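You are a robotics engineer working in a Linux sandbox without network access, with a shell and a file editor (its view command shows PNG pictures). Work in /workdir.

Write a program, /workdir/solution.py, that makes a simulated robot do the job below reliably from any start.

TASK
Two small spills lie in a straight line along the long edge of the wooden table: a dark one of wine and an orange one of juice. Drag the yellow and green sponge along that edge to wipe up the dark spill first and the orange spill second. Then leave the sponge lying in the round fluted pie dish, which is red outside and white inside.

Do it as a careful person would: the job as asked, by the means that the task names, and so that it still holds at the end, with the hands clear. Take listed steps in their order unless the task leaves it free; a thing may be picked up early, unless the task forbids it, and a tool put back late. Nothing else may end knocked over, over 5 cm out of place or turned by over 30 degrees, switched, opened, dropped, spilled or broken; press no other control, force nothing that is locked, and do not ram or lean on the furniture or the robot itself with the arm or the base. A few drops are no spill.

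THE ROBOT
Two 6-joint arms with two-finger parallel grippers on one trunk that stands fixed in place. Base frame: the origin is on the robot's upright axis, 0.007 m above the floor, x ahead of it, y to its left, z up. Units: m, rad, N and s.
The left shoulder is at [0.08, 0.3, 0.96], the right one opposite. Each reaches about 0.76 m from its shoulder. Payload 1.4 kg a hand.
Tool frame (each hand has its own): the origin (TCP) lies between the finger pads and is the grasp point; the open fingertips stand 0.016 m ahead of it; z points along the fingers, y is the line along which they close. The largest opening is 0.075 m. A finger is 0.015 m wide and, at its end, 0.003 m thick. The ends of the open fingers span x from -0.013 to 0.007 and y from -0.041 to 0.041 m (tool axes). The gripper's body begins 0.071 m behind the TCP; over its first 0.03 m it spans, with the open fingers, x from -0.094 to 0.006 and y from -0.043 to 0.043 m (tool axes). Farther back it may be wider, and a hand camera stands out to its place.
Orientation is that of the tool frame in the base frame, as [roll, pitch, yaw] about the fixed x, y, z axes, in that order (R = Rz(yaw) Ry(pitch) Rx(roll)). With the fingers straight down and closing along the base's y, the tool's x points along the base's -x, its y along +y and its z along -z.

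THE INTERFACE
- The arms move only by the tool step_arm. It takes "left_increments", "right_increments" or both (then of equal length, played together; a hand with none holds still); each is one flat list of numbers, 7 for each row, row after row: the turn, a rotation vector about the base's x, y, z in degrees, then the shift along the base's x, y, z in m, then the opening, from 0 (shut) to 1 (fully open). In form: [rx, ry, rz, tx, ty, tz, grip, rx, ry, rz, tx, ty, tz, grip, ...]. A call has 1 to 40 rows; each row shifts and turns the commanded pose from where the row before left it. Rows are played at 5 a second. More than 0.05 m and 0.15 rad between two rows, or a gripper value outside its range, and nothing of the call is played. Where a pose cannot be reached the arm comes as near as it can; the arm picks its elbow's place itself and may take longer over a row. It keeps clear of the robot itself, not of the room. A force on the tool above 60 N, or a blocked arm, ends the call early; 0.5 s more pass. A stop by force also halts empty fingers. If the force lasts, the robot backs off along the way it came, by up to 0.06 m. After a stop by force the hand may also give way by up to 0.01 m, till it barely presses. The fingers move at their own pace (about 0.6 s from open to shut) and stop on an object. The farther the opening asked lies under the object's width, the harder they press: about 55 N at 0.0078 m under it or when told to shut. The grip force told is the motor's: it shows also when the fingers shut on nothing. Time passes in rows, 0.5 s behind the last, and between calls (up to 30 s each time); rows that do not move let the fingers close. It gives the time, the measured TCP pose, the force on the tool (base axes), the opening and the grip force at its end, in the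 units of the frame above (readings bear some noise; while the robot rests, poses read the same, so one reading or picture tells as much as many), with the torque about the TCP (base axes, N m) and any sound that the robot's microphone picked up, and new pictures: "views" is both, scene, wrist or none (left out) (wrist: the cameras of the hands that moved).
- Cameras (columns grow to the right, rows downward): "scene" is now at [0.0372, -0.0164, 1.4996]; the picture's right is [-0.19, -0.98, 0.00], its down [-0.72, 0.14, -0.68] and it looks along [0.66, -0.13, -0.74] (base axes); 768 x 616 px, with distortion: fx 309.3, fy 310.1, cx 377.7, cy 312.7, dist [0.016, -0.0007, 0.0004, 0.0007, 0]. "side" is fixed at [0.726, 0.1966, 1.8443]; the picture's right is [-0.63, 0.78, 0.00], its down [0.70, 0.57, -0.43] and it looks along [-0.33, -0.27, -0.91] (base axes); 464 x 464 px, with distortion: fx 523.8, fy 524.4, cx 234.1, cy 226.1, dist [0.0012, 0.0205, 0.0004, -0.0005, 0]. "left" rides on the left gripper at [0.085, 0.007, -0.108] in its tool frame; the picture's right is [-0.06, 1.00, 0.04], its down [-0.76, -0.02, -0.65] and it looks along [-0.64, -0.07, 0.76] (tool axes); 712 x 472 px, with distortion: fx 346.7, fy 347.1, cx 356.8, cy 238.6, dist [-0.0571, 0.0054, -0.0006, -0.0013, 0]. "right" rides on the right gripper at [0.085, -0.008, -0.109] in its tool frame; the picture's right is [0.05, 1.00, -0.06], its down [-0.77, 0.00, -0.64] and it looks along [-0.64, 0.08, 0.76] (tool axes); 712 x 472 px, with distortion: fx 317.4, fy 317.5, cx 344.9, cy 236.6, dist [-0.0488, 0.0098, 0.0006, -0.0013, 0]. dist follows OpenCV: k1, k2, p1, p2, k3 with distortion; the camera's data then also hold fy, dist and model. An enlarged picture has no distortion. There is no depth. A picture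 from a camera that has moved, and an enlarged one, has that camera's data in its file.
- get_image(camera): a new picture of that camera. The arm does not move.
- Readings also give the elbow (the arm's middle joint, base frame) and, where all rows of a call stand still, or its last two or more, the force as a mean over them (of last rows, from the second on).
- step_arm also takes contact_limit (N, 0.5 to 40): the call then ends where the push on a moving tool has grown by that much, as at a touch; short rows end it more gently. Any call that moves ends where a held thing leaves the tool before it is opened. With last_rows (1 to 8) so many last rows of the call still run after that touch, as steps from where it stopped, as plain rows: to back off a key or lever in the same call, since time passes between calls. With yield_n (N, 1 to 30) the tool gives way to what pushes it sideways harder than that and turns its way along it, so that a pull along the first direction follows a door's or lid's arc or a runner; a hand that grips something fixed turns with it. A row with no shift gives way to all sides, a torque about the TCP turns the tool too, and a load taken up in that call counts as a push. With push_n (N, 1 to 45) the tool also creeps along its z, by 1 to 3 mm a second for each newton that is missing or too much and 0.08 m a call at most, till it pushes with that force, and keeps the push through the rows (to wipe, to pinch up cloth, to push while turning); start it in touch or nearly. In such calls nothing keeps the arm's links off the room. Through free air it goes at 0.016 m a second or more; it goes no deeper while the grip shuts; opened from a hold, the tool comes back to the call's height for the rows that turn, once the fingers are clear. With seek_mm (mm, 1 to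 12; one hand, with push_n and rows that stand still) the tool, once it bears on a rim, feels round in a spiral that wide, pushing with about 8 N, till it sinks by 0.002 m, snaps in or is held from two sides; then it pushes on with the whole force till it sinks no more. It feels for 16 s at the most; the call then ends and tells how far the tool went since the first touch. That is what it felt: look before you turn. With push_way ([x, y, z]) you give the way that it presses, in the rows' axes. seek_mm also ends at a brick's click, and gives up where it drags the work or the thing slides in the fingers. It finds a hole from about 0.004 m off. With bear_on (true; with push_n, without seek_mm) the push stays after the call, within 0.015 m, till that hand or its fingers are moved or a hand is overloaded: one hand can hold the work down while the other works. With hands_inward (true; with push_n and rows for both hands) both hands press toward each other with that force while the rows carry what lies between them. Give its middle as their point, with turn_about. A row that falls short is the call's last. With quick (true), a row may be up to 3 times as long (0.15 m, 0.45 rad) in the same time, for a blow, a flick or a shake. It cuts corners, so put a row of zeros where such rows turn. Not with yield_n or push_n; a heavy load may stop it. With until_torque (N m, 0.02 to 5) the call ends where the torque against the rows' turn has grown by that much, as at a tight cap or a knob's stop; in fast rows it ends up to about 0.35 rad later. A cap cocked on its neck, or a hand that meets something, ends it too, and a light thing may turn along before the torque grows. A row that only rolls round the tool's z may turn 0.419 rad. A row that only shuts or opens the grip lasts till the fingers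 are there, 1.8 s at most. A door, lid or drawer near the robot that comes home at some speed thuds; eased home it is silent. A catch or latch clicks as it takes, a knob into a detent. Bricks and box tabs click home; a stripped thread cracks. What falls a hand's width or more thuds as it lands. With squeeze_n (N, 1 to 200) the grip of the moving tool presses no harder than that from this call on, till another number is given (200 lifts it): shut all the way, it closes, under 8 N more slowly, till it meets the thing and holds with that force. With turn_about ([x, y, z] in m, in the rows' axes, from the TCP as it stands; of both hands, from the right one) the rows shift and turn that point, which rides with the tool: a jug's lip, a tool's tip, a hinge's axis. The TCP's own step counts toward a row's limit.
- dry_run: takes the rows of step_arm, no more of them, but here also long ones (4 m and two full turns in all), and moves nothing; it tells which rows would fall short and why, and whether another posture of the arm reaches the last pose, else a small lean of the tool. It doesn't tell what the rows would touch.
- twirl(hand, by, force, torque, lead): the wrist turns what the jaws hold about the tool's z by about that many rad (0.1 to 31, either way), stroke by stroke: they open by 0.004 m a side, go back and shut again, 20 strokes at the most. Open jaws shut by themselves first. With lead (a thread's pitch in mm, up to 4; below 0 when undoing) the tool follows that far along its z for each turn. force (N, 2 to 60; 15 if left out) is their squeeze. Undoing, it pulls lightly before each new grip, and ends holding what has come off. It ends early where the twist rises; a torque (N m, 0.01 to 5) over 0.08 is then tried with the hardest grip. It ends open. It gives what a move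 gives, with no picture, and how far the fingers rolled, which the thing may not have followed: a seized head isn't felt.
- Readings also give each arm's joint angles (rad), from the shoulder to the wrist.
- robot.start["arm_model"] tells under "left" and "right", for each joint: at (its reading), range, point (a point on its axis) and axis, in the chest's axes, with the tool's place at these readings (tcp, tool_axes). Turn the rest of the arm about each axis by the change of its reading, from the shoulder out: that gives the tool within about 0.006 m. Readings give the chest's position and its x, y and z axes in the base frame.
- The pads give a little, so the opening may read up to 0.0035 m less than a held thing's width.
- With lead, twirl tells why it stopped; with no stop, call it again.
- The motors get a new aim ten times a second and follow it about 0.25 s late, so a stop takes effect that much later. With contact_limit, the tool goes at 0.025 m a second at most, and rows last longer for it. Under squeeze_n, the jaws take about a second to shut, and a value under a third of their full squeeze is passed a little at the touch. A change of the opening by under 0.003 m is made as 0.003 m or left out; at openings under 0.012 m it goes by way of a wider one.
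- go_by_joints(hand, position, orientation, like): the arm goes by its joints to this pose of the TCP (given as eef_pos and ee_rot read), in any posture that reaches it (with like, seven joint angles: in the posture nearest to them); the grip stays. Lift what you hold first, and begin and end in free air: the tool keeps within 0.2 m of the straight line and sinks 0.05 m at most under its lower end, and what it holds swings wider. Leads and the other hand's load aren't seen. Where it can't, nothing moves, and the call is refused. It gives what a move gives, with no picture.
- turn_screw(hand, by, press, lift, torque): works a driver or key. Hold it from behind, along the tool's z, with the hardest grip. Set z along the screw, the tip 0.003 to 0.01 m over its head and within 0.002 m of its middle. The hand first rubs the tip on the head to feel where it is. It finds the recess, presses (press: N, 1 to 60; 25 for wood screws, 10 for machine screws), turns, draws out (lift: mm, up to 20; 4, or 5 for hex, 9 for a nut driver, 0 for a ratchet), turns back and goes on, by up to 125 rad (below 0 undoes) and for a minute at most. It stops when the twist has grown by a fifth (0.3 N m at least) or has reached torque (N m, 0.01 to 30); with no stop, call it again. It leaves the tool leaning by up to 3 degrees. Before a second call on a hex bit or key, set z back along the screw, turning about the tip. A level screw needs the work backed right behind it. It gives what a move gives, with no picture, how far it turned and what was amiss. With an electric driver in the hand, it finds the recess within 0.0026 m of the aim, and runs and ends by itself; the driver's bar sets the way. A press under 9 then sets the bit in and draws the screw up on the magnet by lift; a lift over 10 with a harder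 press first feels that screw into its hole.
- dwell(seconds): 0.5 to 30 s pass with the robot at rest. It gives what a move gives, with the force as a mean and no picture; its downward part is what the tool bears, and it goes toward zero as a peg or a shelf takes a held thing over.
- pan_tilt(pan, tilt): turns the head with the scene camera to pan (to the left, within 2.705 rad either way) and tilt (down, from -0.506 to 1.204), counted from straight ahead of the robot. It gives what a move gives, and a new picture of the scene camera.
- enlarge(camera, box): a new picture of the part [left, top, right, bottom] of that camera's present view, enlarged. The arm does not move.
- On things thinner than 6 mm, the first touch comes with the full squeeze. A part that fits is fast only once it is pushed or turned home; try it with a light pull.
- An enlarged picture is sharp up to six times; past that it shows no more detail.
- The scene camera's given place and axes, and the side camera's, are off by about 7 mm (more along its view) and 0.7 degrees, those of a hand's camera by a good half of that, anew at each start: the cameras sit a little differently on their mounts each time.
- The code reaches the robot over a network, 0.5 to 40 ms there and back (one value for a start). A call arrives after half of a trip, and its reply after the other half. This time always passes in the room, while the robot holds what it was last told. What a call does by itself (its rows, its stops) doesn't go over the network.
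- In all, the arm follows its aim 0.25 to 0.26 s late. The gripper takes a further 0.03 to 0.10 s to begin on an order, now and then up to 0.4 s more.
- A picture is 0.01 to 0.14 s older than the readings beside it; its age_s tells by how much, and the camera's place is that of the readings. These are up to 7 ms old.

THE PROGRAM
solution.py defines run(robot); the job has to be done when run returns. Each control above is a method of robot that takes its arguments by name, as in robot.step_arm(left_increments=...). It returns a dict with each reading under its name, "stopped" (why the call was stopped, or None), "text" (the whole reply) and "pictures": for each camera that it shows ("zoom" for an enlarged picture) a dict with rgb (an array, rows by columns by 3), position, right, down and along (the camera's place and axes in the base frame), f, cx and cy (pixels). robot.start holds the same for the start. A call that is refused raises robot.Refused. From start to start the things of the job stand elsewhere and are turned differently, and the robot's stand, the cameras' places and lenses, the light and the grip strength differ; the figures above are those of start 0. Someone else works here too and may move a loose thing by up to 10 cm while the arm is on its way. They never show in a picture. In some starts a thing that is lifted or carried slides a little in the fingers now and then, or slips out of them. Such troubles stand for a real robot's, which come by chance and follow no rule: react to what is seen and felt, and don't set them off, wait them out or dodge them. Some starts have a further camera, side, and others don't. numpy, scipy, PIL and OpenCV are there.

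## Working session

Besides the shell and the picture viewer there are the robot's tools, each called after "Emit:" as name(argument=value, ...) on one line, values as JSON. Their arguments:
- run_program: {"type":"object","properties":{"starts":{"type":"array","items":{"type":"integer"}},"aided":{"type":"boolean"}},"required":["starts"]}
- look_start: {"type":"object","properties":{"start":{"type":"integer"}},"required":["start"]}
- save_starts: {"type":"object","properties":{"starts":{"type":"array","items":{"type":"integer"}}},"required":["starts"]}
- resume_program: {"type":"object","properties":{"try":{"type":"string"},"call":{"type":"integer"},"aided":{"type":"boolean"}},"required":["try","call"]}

Start 0 reads:
t: 0.0
left_eef_pos: [0.3049, 0.3003, 0.8847]
left_ee_rot: [-3.135, -0.002, -3.142]
left_force: [-0.4, 0.5, -1.0]
left_moment: [0.01, -0.02, 0.0]
left_grip_width: 0.0749
left_grip_force: 0.1
left_joint angles: [-0.005, 0.138, 0.0, 2.066, 0.939, 1.564, -0.005]
left_elbow: [0.1161, 0.2997, 1.2221]
right_eef_pos: [0.2979, -0.2464, 0.8842]
right_ee_rot: [-3.134, -0.001, -3.14]
right_force: [-0.8, -0.6, 0.4]
right_moment: [0.02, -0.01, -0.02]
right_grip_width: 0.0749
right_grip_force: 0.0
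right_joint angles: [0.192, 0.133, 0.0, 2.073, 0.937, 1.578, 0.19]
right_elbow: [0.114, -0.289, 1.222]
chest position: [-0.0, 0.0, 0.9599]
chest axes: [[1.0, 0.0, 0.0], [0.0, 1.0, 0.0], [0.0, 0.0, 1.0]]
head pan, tilt: [-0.194, 0.829]
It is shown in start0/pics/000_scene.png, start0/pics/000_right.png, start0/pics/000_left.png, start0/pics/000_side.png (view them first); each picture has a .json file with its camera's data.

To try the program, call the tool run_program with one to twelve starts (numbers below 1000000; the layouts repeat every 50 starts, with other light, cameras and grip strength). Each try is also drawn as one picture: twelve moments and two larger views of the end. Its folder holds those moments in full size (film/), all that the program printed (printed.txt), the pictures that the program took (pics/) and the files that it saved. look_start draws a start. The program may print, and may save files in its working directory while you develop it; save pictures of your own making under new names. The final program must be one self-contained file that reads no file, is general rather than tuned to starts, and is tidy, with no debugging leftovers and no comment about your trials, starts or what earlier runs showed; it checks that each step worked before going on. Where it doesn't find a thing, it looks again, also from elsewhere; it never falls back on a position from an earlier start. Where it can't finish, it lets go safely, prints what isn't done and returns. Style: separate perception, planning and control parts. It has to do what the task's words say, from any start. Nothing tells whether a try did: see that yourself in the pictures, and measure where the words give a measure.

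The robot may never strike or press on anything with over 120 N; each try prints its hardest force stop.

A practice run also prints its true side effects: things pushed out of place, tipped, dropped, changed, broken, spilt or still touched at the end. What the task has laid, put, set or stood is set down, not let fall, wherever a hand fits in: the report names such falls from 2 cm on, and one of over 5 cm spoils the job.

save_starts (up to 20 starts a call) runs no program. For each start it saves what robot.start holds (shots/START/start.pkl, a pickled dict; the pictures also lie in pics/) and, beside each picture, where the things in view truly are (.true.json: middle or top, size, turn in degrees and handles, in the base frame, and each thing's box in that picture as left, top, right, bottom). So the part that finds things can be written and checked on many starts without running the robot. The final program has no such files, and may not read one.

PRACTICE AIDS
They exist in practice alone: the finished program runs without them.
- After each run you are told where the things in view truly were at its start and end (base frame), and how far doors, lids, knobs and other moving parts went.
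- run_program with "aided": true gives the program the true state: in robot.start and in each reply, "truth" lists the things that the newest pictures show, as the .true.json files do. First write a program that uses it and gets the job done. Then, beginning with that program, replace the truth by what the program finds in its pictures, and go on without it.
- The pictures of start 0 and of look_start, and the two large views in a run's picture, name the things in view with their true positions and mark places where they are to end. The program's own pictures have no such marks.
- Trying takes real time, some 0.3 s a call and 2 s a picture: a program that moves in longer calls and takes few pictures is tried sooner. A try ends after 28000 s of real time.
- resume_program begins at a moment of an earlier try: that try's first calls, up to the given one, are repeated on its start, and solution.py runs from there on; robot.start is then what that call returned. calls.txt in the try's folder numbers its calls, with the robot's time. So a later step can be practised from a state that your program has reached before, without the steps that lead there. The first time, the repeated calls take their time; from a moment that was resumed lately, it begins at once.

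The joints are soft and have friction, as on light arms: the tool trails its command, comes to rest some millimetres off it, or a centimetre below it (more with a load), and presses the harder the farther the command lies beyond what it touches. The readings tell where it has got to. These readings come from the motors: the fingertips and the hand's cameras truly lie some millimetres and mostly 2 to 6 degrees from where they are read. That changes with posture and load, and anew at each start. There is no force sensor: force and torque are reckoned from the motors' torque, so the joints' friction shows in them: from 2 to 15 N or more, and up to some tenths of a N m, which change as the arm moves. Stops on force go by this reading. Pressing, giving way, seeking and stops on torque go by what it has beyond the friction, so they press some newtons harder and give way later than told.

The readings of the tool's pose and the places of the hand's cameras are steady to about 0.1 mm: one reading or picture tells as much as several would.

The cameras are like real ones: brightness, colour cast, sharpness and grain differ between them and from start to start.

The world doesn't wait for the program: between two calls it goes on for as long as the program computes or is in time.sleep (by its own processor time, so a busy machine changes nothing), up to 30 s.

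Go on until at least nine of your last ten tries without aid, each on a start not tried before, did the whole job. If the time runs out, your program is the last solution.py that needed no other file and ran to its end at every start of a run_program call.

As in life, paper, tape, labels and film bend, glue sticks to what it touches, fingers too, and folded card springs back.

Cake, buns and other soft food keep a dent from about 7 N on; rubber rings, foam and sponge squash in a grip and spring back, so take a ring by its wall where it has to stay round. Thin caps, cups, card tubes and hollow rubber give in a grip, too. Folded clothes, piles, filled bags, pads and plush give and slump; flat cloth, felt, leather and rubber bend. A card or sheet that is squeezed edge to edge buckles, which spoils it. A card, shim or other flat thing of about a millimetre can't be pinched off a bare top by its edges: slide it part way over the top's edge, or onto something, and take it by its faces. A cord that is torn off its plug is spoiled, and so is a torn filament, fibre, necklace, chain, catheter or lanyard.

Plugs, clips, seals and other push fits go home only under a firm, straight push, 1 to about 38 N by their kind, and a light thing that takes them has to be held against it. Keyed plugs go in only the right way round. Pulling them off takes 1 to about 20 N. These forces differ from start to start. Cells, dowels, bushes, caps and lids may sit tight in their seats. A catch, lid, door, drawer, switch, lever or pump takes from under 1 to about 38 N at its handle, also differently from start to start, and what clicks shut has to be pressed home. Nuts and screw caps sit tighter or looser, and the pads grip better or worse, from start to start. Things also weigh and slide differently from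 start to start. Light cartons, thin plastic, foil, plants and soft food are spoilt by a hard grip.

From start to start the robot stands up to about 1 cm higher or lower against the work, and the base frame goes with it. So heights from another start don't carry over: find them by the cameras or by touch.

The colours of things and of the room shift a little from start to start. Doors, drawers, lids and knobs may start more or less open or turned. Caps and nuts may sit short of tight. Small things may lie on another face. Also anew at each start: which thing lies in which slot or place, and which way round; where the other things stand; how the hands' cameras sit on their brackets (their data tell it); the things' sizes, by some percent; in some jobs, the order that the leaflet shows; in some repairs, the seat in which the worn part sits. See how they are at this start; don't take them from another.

```bash
cd /workdir; ls -laR . | head -50; for f in start0/pics/*.json; do echo $f; cat $f; echo; done; nproc; python3 -c "import cv2, scipy, numpy; print(cv2.__version__, scipy.__version__, numpy.__version__)"; pip list 2>/dev/null
```

```text
.:
total 16
drwxr-xr-x  4 agent agent 4096 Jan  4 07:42 .
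drwxr-xr-x 22 root  root  4096 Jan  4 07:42 ..
drwxr-xr-x  2 agent agent 4096 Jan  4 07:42 pics
drwxr-xr-x  3 agent agent 4096 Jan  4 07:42 start0

./pics:
total 8
drwxr-xr-x 2 agent agent 4096 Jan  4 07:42 .
drwxr-xr-x 4 agent agent 4096 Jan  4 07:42 ..

./start0:
total 12
drwxr-xr-x 3 agent agent 4096 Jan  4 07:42 .
drwxr-xr-x 4 agent agent 4096 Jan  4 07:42 ..
drwxr-xr-x 2 agent agent 4096 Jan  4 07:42 pics

./start0/pics:
total 1576
drwxr-xr-x 2 agent agent   4096 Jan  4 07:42 .
drwxr-xr-x 3 agent agent   4096 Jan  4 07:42 ..
-rw-r--r-- 1 agent agent    280 Jan  1  1970 000_left.json
-rw-r--r-- 1 agent agent 389185 Jan  1  1970 000_left.png
-rw-r--r-- 1 agent agent    275 Jan  1  1970 000_right.json
-rw-r--r-- 1 agent agent 348691 Jan  1  1970 000_right.png
-rw-r--r-- 1 agent agent    276 Jan  1  1970 000_scene.json
-rw-r--r-- 1 agent agent 555408 Jan  1  1970 000_scene.png
-rw-r--r-- 1 agent agent    273 Jan  1  1970 000_side.json
-rw-r--r-- 1 agent agent 283169 Jan  1  1970 000_side.png
start0/pics/000_left.json
{"position": [0.2192, 0.3076, 0.9927], "right": [0.0638, 0.9969, -0.0463], "down": [0.7638, -0.0189, 0.6452], "along": [0.6423, -0.0765, -0.7626], "f": 346.7, "cx": 356.8, "cy": 238.6, "fy": 347.1, "dist": [-0.0571, 0.0054, -0.0006, -0.0013, 0], "model": "radial", "age_s": 0.022}
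start0/pics/000_right.json
{"position": [0.2125, -0.255, 0.9926], "right": [-0.0506, 0.9971, 0.0575], "down": [0.7675, 0.002, 0.641], "along": [0.6391, 0.0766, -0.7653], "f": 317.4, "cx": 344.9, "cy": 236.6, "fy": 317.5, "dist": [-0.0488, 0.0098, 0.0006, -0.0013, 0], "model": "radial", "age_s": 0.022}
start0/pics/000_scene.json
{"position": [0.0372, -0.0164, 1.4996], "right": [-0.1928, -0.9812, 0.0], "down": [-0.7229, 0.142, -0.6762], "along": [0.6635, -0.1304, -0.7367], "f": 309.3, "cx": 377.7, "cy": 312.7, "fy": 310.1, "dist": [0.016, -0.0007, 0.0004, 0.0007, 0], "model": "radial", "age_s": 0.051}
start0/pics/000_side.json
{"position": [0.726, 0.1966, 1.8443], "right": [-0.6275, 0.7787, 0.0], "down": [0.7047, 0.5678, -0.4255], "along": [-0.3313, -0.267, -0.905], "f": 523.8, "cx": 234.1, "cy": 226.1, "fy": 524.4, "dist": [0.0012, 0.0205, 0.0004, -0.0005, 0], "model": "radial", "age_s": 0.094}
2
4.12.0 1.16.1 2.3.5
```

View /workdir/start0/pics/000_scene.png

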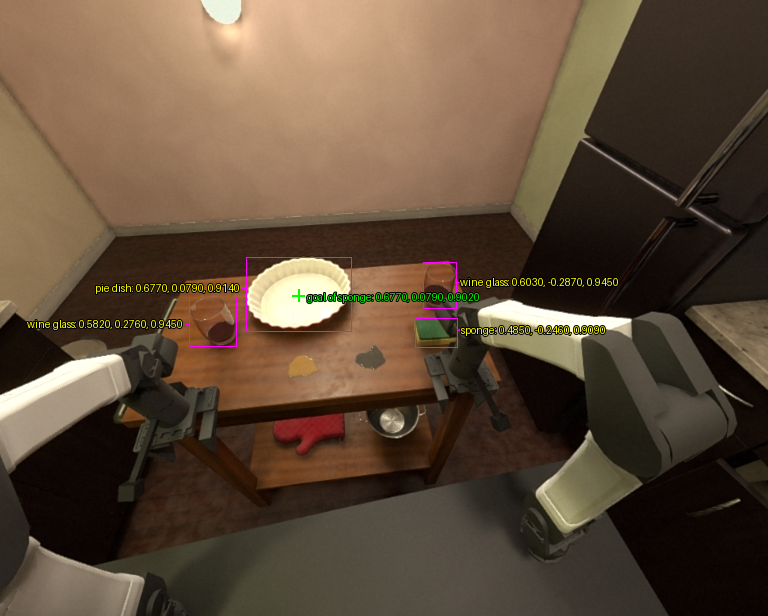

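View /workdir/start0/pics/000_right.png

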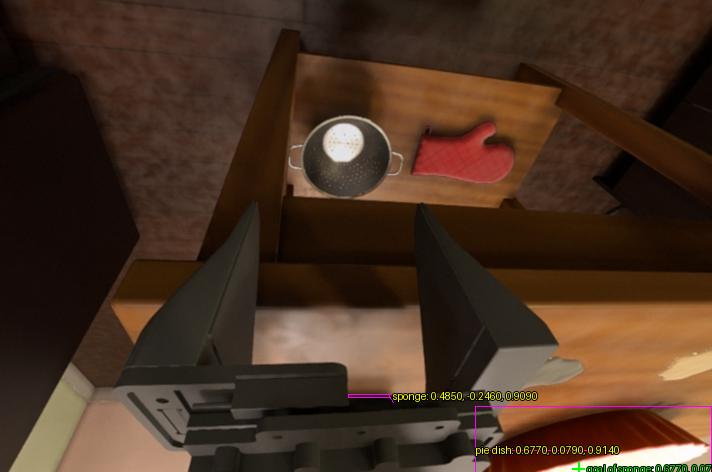

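View /workdir/start0/pics/000_left.png

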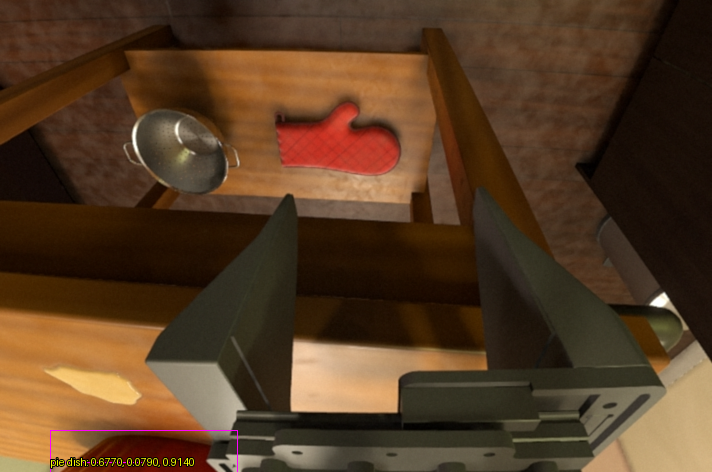

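View /workdir/start0/pics/000_side.png

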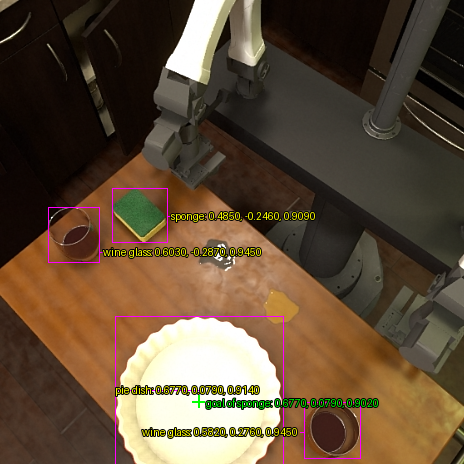

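Emit:
save_starts(starts=[0,1,2,3,4,5,6,7,8,9,10,11,12,13,14,15,16,17,18,19])

```text
shots/0: start.pkl, pics/000_scene.true.json, pics/000_right.true.json, pics/000_left.true.json, pics/000_side.true.json
shots/1: start.pkl, pics/000_scene.true.json, pics/000_right.true.json, pics/000_left.true.json, pics/000_side.true.json
shots/2: start.pkl, pics/000_scene.true.json, pics/000_right.true.json, pics/000_left.true.json, pics/000_side.true.json
shots/3: start.pkl, pics/000_scene.true.json, pics/000_right.true.json, pics/000_left.true.json, pics/000_side.true.json
shots/4: start.pkl, pics/000_scene.true.json, pics/000_right.true.json, pics/000_left.true.json, pics/000_side.true.json
shots/5: start.pkl, pics/000_scene.true.json, pics/000_right.true.json, pics/000_left.true.json, pics/000_side.true.json
shots/6: start.pkl, pics/000_scene.true.json, pics/000_right.true.json, pics/000_left.true.json, pics/000_side.true.json
shots/7: start.pkl, pics/000_scene.true.json, pics/000_right.true.json, pics/000_left.true.json, pics/000_side.true.json
shots/8: start.pkl, pics/000_scene.true.json, pics/000_right.true.json, pics/000_left.true.json, pics/000_side.true.json
shots/9: start.pkl, pics/000_scene.true.json, pics/000_right.true.json, pics/000_left.true.json, pics/000_side.true.json
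shots/10: start.pkl, pics/000_scene.true.json, pics/000_right.true.json, pics/000_left.true.json, pics/000_side.true.json
shots/11: start.pkl, pics/000_scene.true.json, pics/000_right.true.json, pics/000_left.true.json, pics/000_side.true.json
shots/12: start.pkl, pics/000_scene.true.json, pics/000_right.true.json, pics/000_left.true.json, pics/000_side.true.json
shots/13: start.pkl, pics/000_scene.true.json, pics/000_right.true.json, pics/000_left.true.json, pics/000_side.true.json
shots/14: start.pkl, pics/000_scene.true.json, pics/000_right.true.json, pics/000_left.true.json, pics/000_side.true.json
shots/15: start.pkl, pics/000_scene.true.json, pics/000_right.true.json, pics/000_left.true.json, pics/000_side.true.json
shots/16: start.pkl, pics/000_scene.true.json, pics/000_right.true.json, pics/000_left.true.json, pics/000_side.true.json
shots/17: start.pkl, pics/000_scene.true.json, pics/000_right.true.json, pics/000_left.true.json, pics/000_side.true.json
shots/18: start.pkl, pics/000_scene.true.json, pics/000_right.true.json, pics/000_left.true.json, pics/000_side.true.json
shots/19: start.pkl, pics/000_scene.true.json, pics/000_right.true.json, pics/000_left.true.json, pics/000_side.true.json
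```

```bash
cd /workdir; ls -R shots/0; cat shots/0/pics/000_scene.true.json; echo; python3 -c "
import pickle
s=pickle.load(open('shots/0/start.pkl','rb'))
for k,v in s.items():
    if k=='pictures':
        for c,p in v.items(): print(c,{a:(b if a!='rgb' else b.shape) for a,b in p.items()})
    else: print(k,repr(v))
"
```

```text
shots/0:
pics
start.pkl

shots/0/pics:
000_left.json
000_left.png
000_left.true.json
000_right.json
000_right.png
000_right.true.json
000_scene.json
000_scene.png
000_scene.true.json
000_side.json
000_side.png
000_side.true.json
{"time_s": 0.0, "things": [{"name": "sponge", "centre": [0.485, -0.246, 0.909], "corners": [[0.451, -0.288, 0.91], [0.511, -0.294, 0.896], [0.52, -0.205, 0.896], [0.46, -0.199, 0.896]], "top_z": 0.924, "box": [415, 318, 457, 347]}, {"name": "pie dish", "centre": [0.677, 0.079, 0.914], "size": [0.272, 0.274, 0.043], "yaw": 1.0, "tilt": 0, "foot_top_z": [0.893, 0.935], "box": [246, 257, 351, 331]}, {"name": "wine glass", "centre": [0.582, 0.276, 0.945], "size": [0.08, 0.078, 0.105], "yaw": 144.0, "tilt": 0, "foot_top_z": [0.893, 0.998], "box": [189, 297, 236, 346]}, {"name": "wine glass", "centre": [0.603, -0.287, 0.945], "size": [0.08, 0.078, 0.105], "yaw": 68.0, "tilt": 0, "foot_top_z": [0.893, 0.998], "box": [423, 262, 456, 308]}]}
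stopped None
text 't: 0.0\nleft_eef_pos: [0.3049, 0.3003, 0.8847]\nleft_ee_rot: [-3.135, -0.002, -3.142]\nleft_force: [-0.4, 0.5, -1.0]\nleft_moment: [0.01, -0.02, 0.0]\nleft_grip_width: 0.0749\nleft_grip_force: 0.1\nleft_joint angles: [-0.005, 0.138, 0.0, 2.066, 0.939, 1.564, -0.005]\nleft_elbow: [0.1161, 0.2997, 1.2221]\nright_eef_pos: [0.2979, -0.2464, 0.8842]\nright_ee_rot: [-3.134, -0.001, -3.14]\nright_force: [-0.8, -0.6, 0.4]\nright_moment: [0.02, -0.01, -0.02]\nright_grip_width: 0.0749\nright_grip_force: 0.0\nright_joint angles: [0.192, 0.133, 0.0, 2.073, 0.937, 1.578, 0.19]\nright_elbow: [0.114, -0.289, 1.222]\nchest position: [-0.0, 0.0, 0.9599]\nchest axes: [[1.0, 0.0, 0.0], [0.0, 1.0, 0.0], [0.0, 0.0, 1.0]]\nhead pan, tilt: [-0.194, 0.829]'
t 0.0
left_eef_pos [0.3049, 0.3003, 0.8847]
left_ee_rot [-3.135, -0.002, -3.142]
left_force [-0.4, 0.5, -1.0]
left_moment [0.01, -0.02, 0.0]
left_grip_width 0.0749
left_grip_force 0.1
left_joint angles [-0.005, 0.138, 0.0, 2.066, 0.939, 1.564, -0.005]
left_elbow [0.1161, 0.2997, 1.2221]
right_eef_pos [0.2979, -0.2464, 0.8842]
right_ee_rot [-3.134, -0.001, -3.14]
right_force [-0.8, -0.6, 0.4]
right_moment [0.02, -0.01, -0.02]
right_grip_width 0.0749
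right_grip_force 0.0
right_joint angles [0.192, 0.133, 0.0, 2.073, 0.937, 1.578, 0.19]
right_elbow [0.114, -0.289, 1.222]
chest position [-0.0, 0.0, 0.9599]
chest axes [[1.0, 0.0, 0.0], [0.0, 1.0, 0.0], [0.0, 0.0, 1.0]]
head pan, tilt [-0.194, 0.829]
scene {'position': array([ 0.0372, -0.0164,  1.4996]), 'right': array([-0.1928, -0.9812,  0.    ]), 'down': array([-0.7229,  0.142 , -0.6762]), 'along': array([ 0.6635, -0.1304, -0.7367]), 'f': 309.3, 'cx': 377.7, 'cy': 312.7, 'fy': 310.1, 'dist': array([ 0.016 , -0.0007,  0.0004,  0.0007,  0.    ]), 'model': 'radial', 'age_s': 0.051, 'rgb': (616, 768, 3)}
right {'position': array([ 0.2125, -0.255 ,  0.9926]), 'right': array([-0.0506,  0.9971,  0.0575]), 'down': array([0.7675, 0.002 , 0.641 ]), 'along': array([ 0.6391,  0.0766, -0.7653]), 'f': 317.4, 'cx': 344.9, 'cy': 236.6, 'fy': 317.5, 'dist': array([-0.0488,  0.0098,  0.0006, -0.0013,  0.    ]), 'model': 'radial', 'age_s': 0.022, 'rgb': (472, 712, 3)}
left {'position': array([0.2192, 0.3076, 0.9927]), 'right': array([ 0.0638,  0.9969, -0.0463]), 'down': array([ 0.7638, -0.0189,  0.6452]), 'along': array([ 0.6423, -0.0765, -0.7626]), 'f': 346.7, 'cx': 356.8, 'cy': 238.6, 'fy': 347.1, 'dist': array([-0.0571,  0.0054, -0.0006, -0.0013,  0.    ]), 'model': 'radial', 'age_s': 0.022, 'rgb': (472, 712, 3)}
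side {'position': array([0.726 , 0.1966, 1.8443]), 'right': array([-0.6275,  0.7787,  0.    ]), 'down': array([ 0.7047,  0.5678, -0.4255]), 'along': array([-0.3313, -0.267 , -0.905 ]), 'f': 523.8, 'cx': 234.1, 'cy': 226.1, 'fy': 524.4, 'dist': array([ 0.0012,  0.0205,  0.0004, -0.0005,  0.    ]), 'model': 'radial', 'age_s': 0.094, 'rgb': (464, 464, 3)}
arm_model {'left': {'at': [-0.00454, 0.13753, 0.0, 2.0663, 0.93916, 1.56399, -0.00471], 'range': [[-2.58309, 3.01942], [-1.53589, 2.05949], [0.0, 0.0], [0.03491, 3.05433], [-1.53589, 1.53589], [0.03491, 3.10669], [-2.05949, 2.05949]], 'point': [[0.06, 0.3, -0.0409], [0.08, 0.3001, 0.0], [0.08, 0.3001, 0.0], [0.1162, 0.3002, 0.2615], [0.3492, 0.3013, 0.1649], [0.3886, 0.3015, 0.0909], [0.3491, 0.3011, 0.0556]], 'axis': [[0.0, 0.0, -1.0], [-0.0045, 1.0, 0.0], [0.0, 0.0, 0.0], [-0.0045, 1.0, 0.0], [-0.0045, 1.0, 0.0], [1.0, 0.0045, -0.0014], [0.0014, 0.0068, 1.0]], 'slides': [False, False, False, False, False, False, False], 'tcp': [0.3049, 0.3002, -0.0753], 'tool_axes': [[-1.0, 0.0002, 0.0014], [0.0002, 1.0, -0.0068], [-0.0014, -0.0068, -1.0]]}, 'right': {'at': [0.19164, 0.13317, 0.0, 2.07397, 0.93811, 1.57708, 0.19042], 'range': [[-2.58309, 3.01942], [-1.53589, 2.05949], [0.0, 0.0], [0.03491, 3.05433], [-1.53589, 1.53589], [0.03491, 3.10669], [-2.05949, 2.05949]], 'point': [[0.06, -0.3, -0.0409], [0.0796, -0.2962, 0.0], [0.0796, -0.2962, 0.0], [0.114, -0.2895, 0.2617], [0.3425, -0.2452, 0.1644], [0.381, -0.2377, 0.0902], [0.3422, -0.2455, 0.0551]], 'axis': [[0.0, 0.0, 1.0], [-0.1904, 0.9817, 0.0], [0.0, 0.0, 0.0], [-0.1904, 0.9817, 0.0], [-0.1904, 0.9817, 0.0], [-0.9817, -0.1904, 0.0035], [-0.0022, -0.0068, -1.0]], 'slides': [False, False, False, False, False, False, False], 'tcp': [0.2979, -0.2464, -0.0758], 'tool_axes': [[-1.0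, -0.0012, 0.0022], [-0.0012, 1.0, -0.0068], [-0.0022, -0.0068, -1.0]]}}
```

```bash
cd /workdir; python3 -c "
import pickle,json,numpy as np,cv2
ims=[]
for i in range(20):
    s=pickle.load(open(f'shots/{i}/start.pkl','rb'))
    im=s['pictures']['scene']['rgb'][:,:,::-1].copy()
    im=cv2.resize(im,(480,385))
    cv2.putText(im,str(i),(5,20),0,0.7,(0,255,0),2)
    ims.append(im)
m=np.vstack([np.hstack(ims[r*4:r*4+4]) for r in range(5)])
cv2.imwrite('m.png',m)
"
```

```text
(no output)
```

View /workdir/m.png

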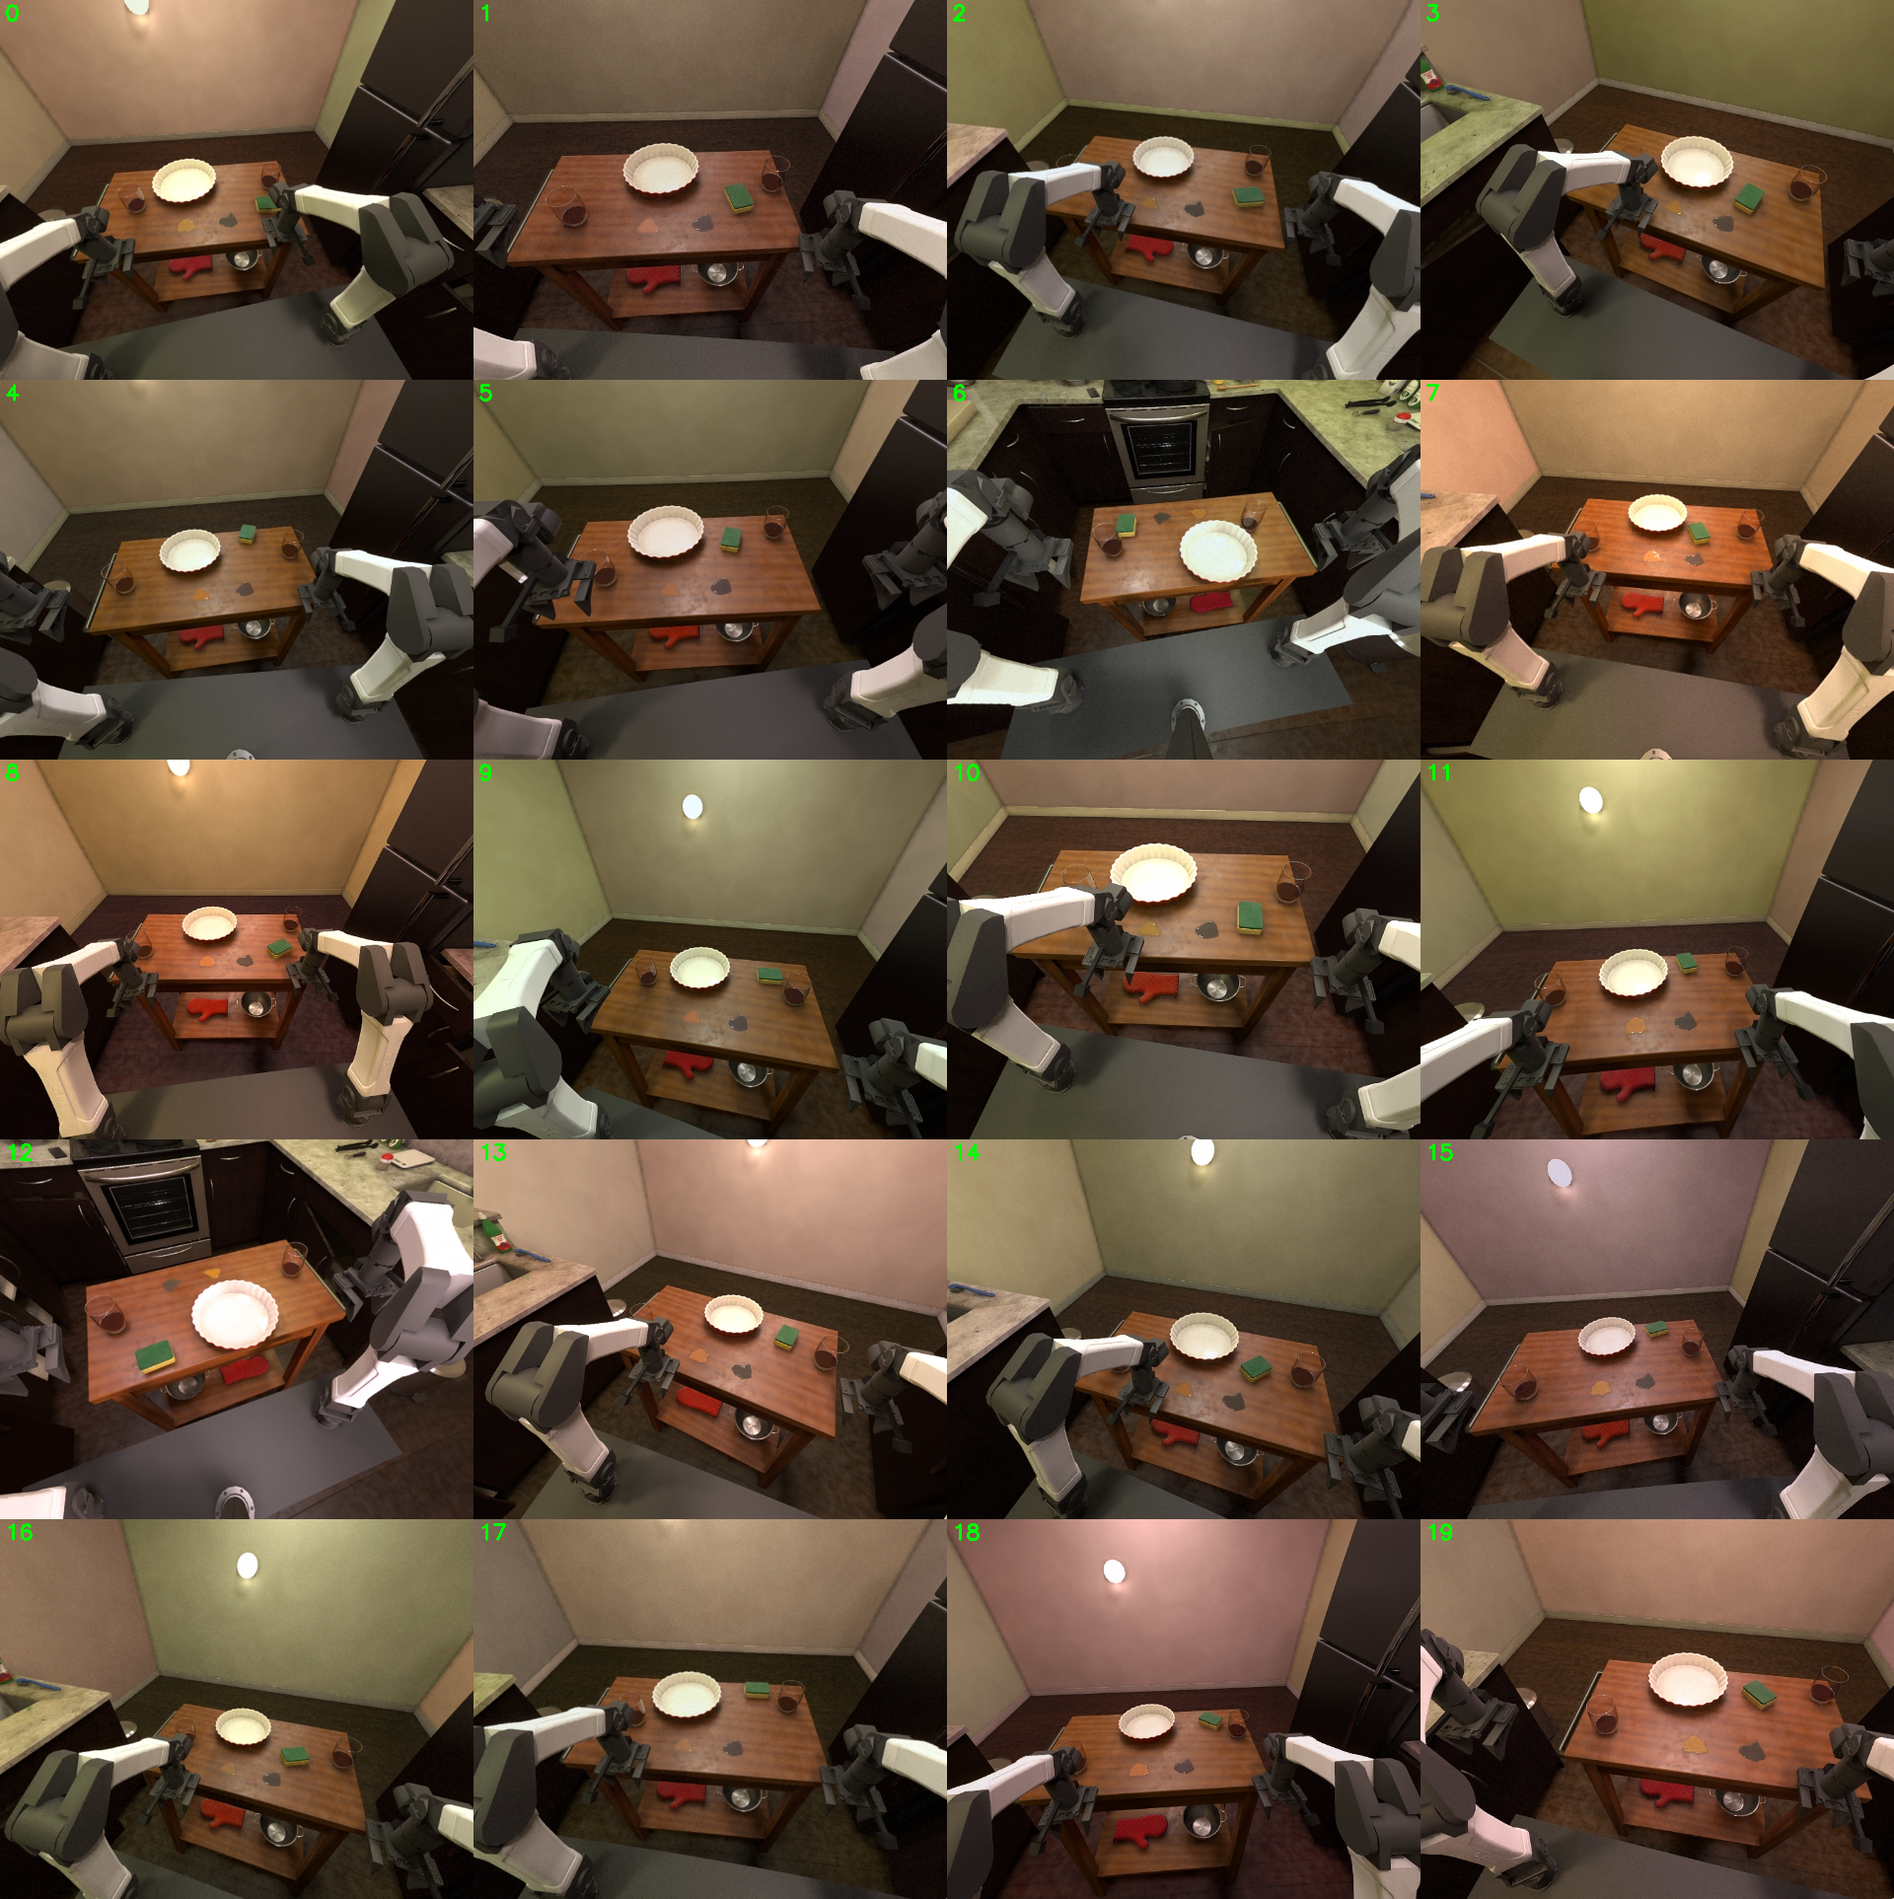

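Emit:
save_starts(starts=[20,21,22,23,24,25,26,27,28,29,30,31,32,33,34,35,36,37,38,39])

```text
shots/20: start.pkl, pics/000_scene.true.json, pics/000_right.true.json, pics/000_left.true.json, pics/000_side.true.json
shots/21: start.pkl, pics/000_scene.true.json, pics/000_right.true.json, pics/000_left.true.json, pics/000_side.true.json
shots/22: start.pkl, pics/000_scene.true.json, pics/000_right.true.json, pics/000_left.true.json, pics/000_side.true.json
shots/23: start.pkl, pics/000_scene.true.json, pics/000_right.true.json, pics/000_left.true.json, pics/000_side.true.json
shots/24: start.pkl, pics/000_scene.true.json, pics/000_right.true.json, pics/000_left.true.json, pics/000_side.true.json
shots/25: start.pkl, pics/000_scene.true.json, pics/000_right.true.json, pics/000_left.true.json, pics/000_side.true.json
shots/26: start.pkl, pics/000_scene.true.json, pics/000_right.true.json, pics/000_left.true.json, pics/000_side.true.json
shots/27: start.pkl, pics/000_scene.true.json, pics/000_right.true.json, pics/000_left.true.json, pics/000_side.true.json
shots/28: start.pkl, pics/000_scene.true.json, pics/000_right.true.json, pics/000_left.true.json, pics/000_side.true.json
shots/29: start.pkl, pics/000_scene.true.json, pics/000_right.true.json, pics/000_left.true.json, pics/000_side.true.json
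shots/30: start.pkl, pics/000_scene.true.json, pics/000_right.true.json, pics/000_left.true.json, pics/000_side.true.json
shots/31: start.pkl, pics/000_scene.true.json, pics/000_right.true.json, pics/000_left.true.json, pics/000_side.true.json
shots/32: start.pkl, pics/000_scene.true.json, pics/000_right.true.json, pics/000_left.true.json, pics/000_side.true.json
shots/33: start.pkl, pics/000_scene.true.json, pics/000_right.true.json, pics/000_left.true.json, pics/000_side.true.json
shots/34: start.pkl, pics/000_scene.true.json, pics/000_right.true.json, pics/000_left.true.json, pics/000_side.true.json
shots/35: start.pkl, pics/000_scene.true.json, pics/000_right.true.json, pics/000_left.true.json, pics/000_side.true.json
shots/36: start.pkl, pics/000_scene.true.json, pics/000_right.true.json, pics/000_left.true.json, pics/000_side.true.json
shots/37: start.pkl, pics/000_scene.true.json, pics/000_right.true.json, pics/000_left.true.json, pics/000_side.true.json
shots/38: start.pkl, pics/000_scene.true.json, pics/000_right.true.json, pics/000_left.true.json, pics/000_side.true.json
shots/39: start.pkl, pics/000_scene.true.json, pics/000_right.true.json, pics/000_left.true.json, pics/000_side.true.json
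```

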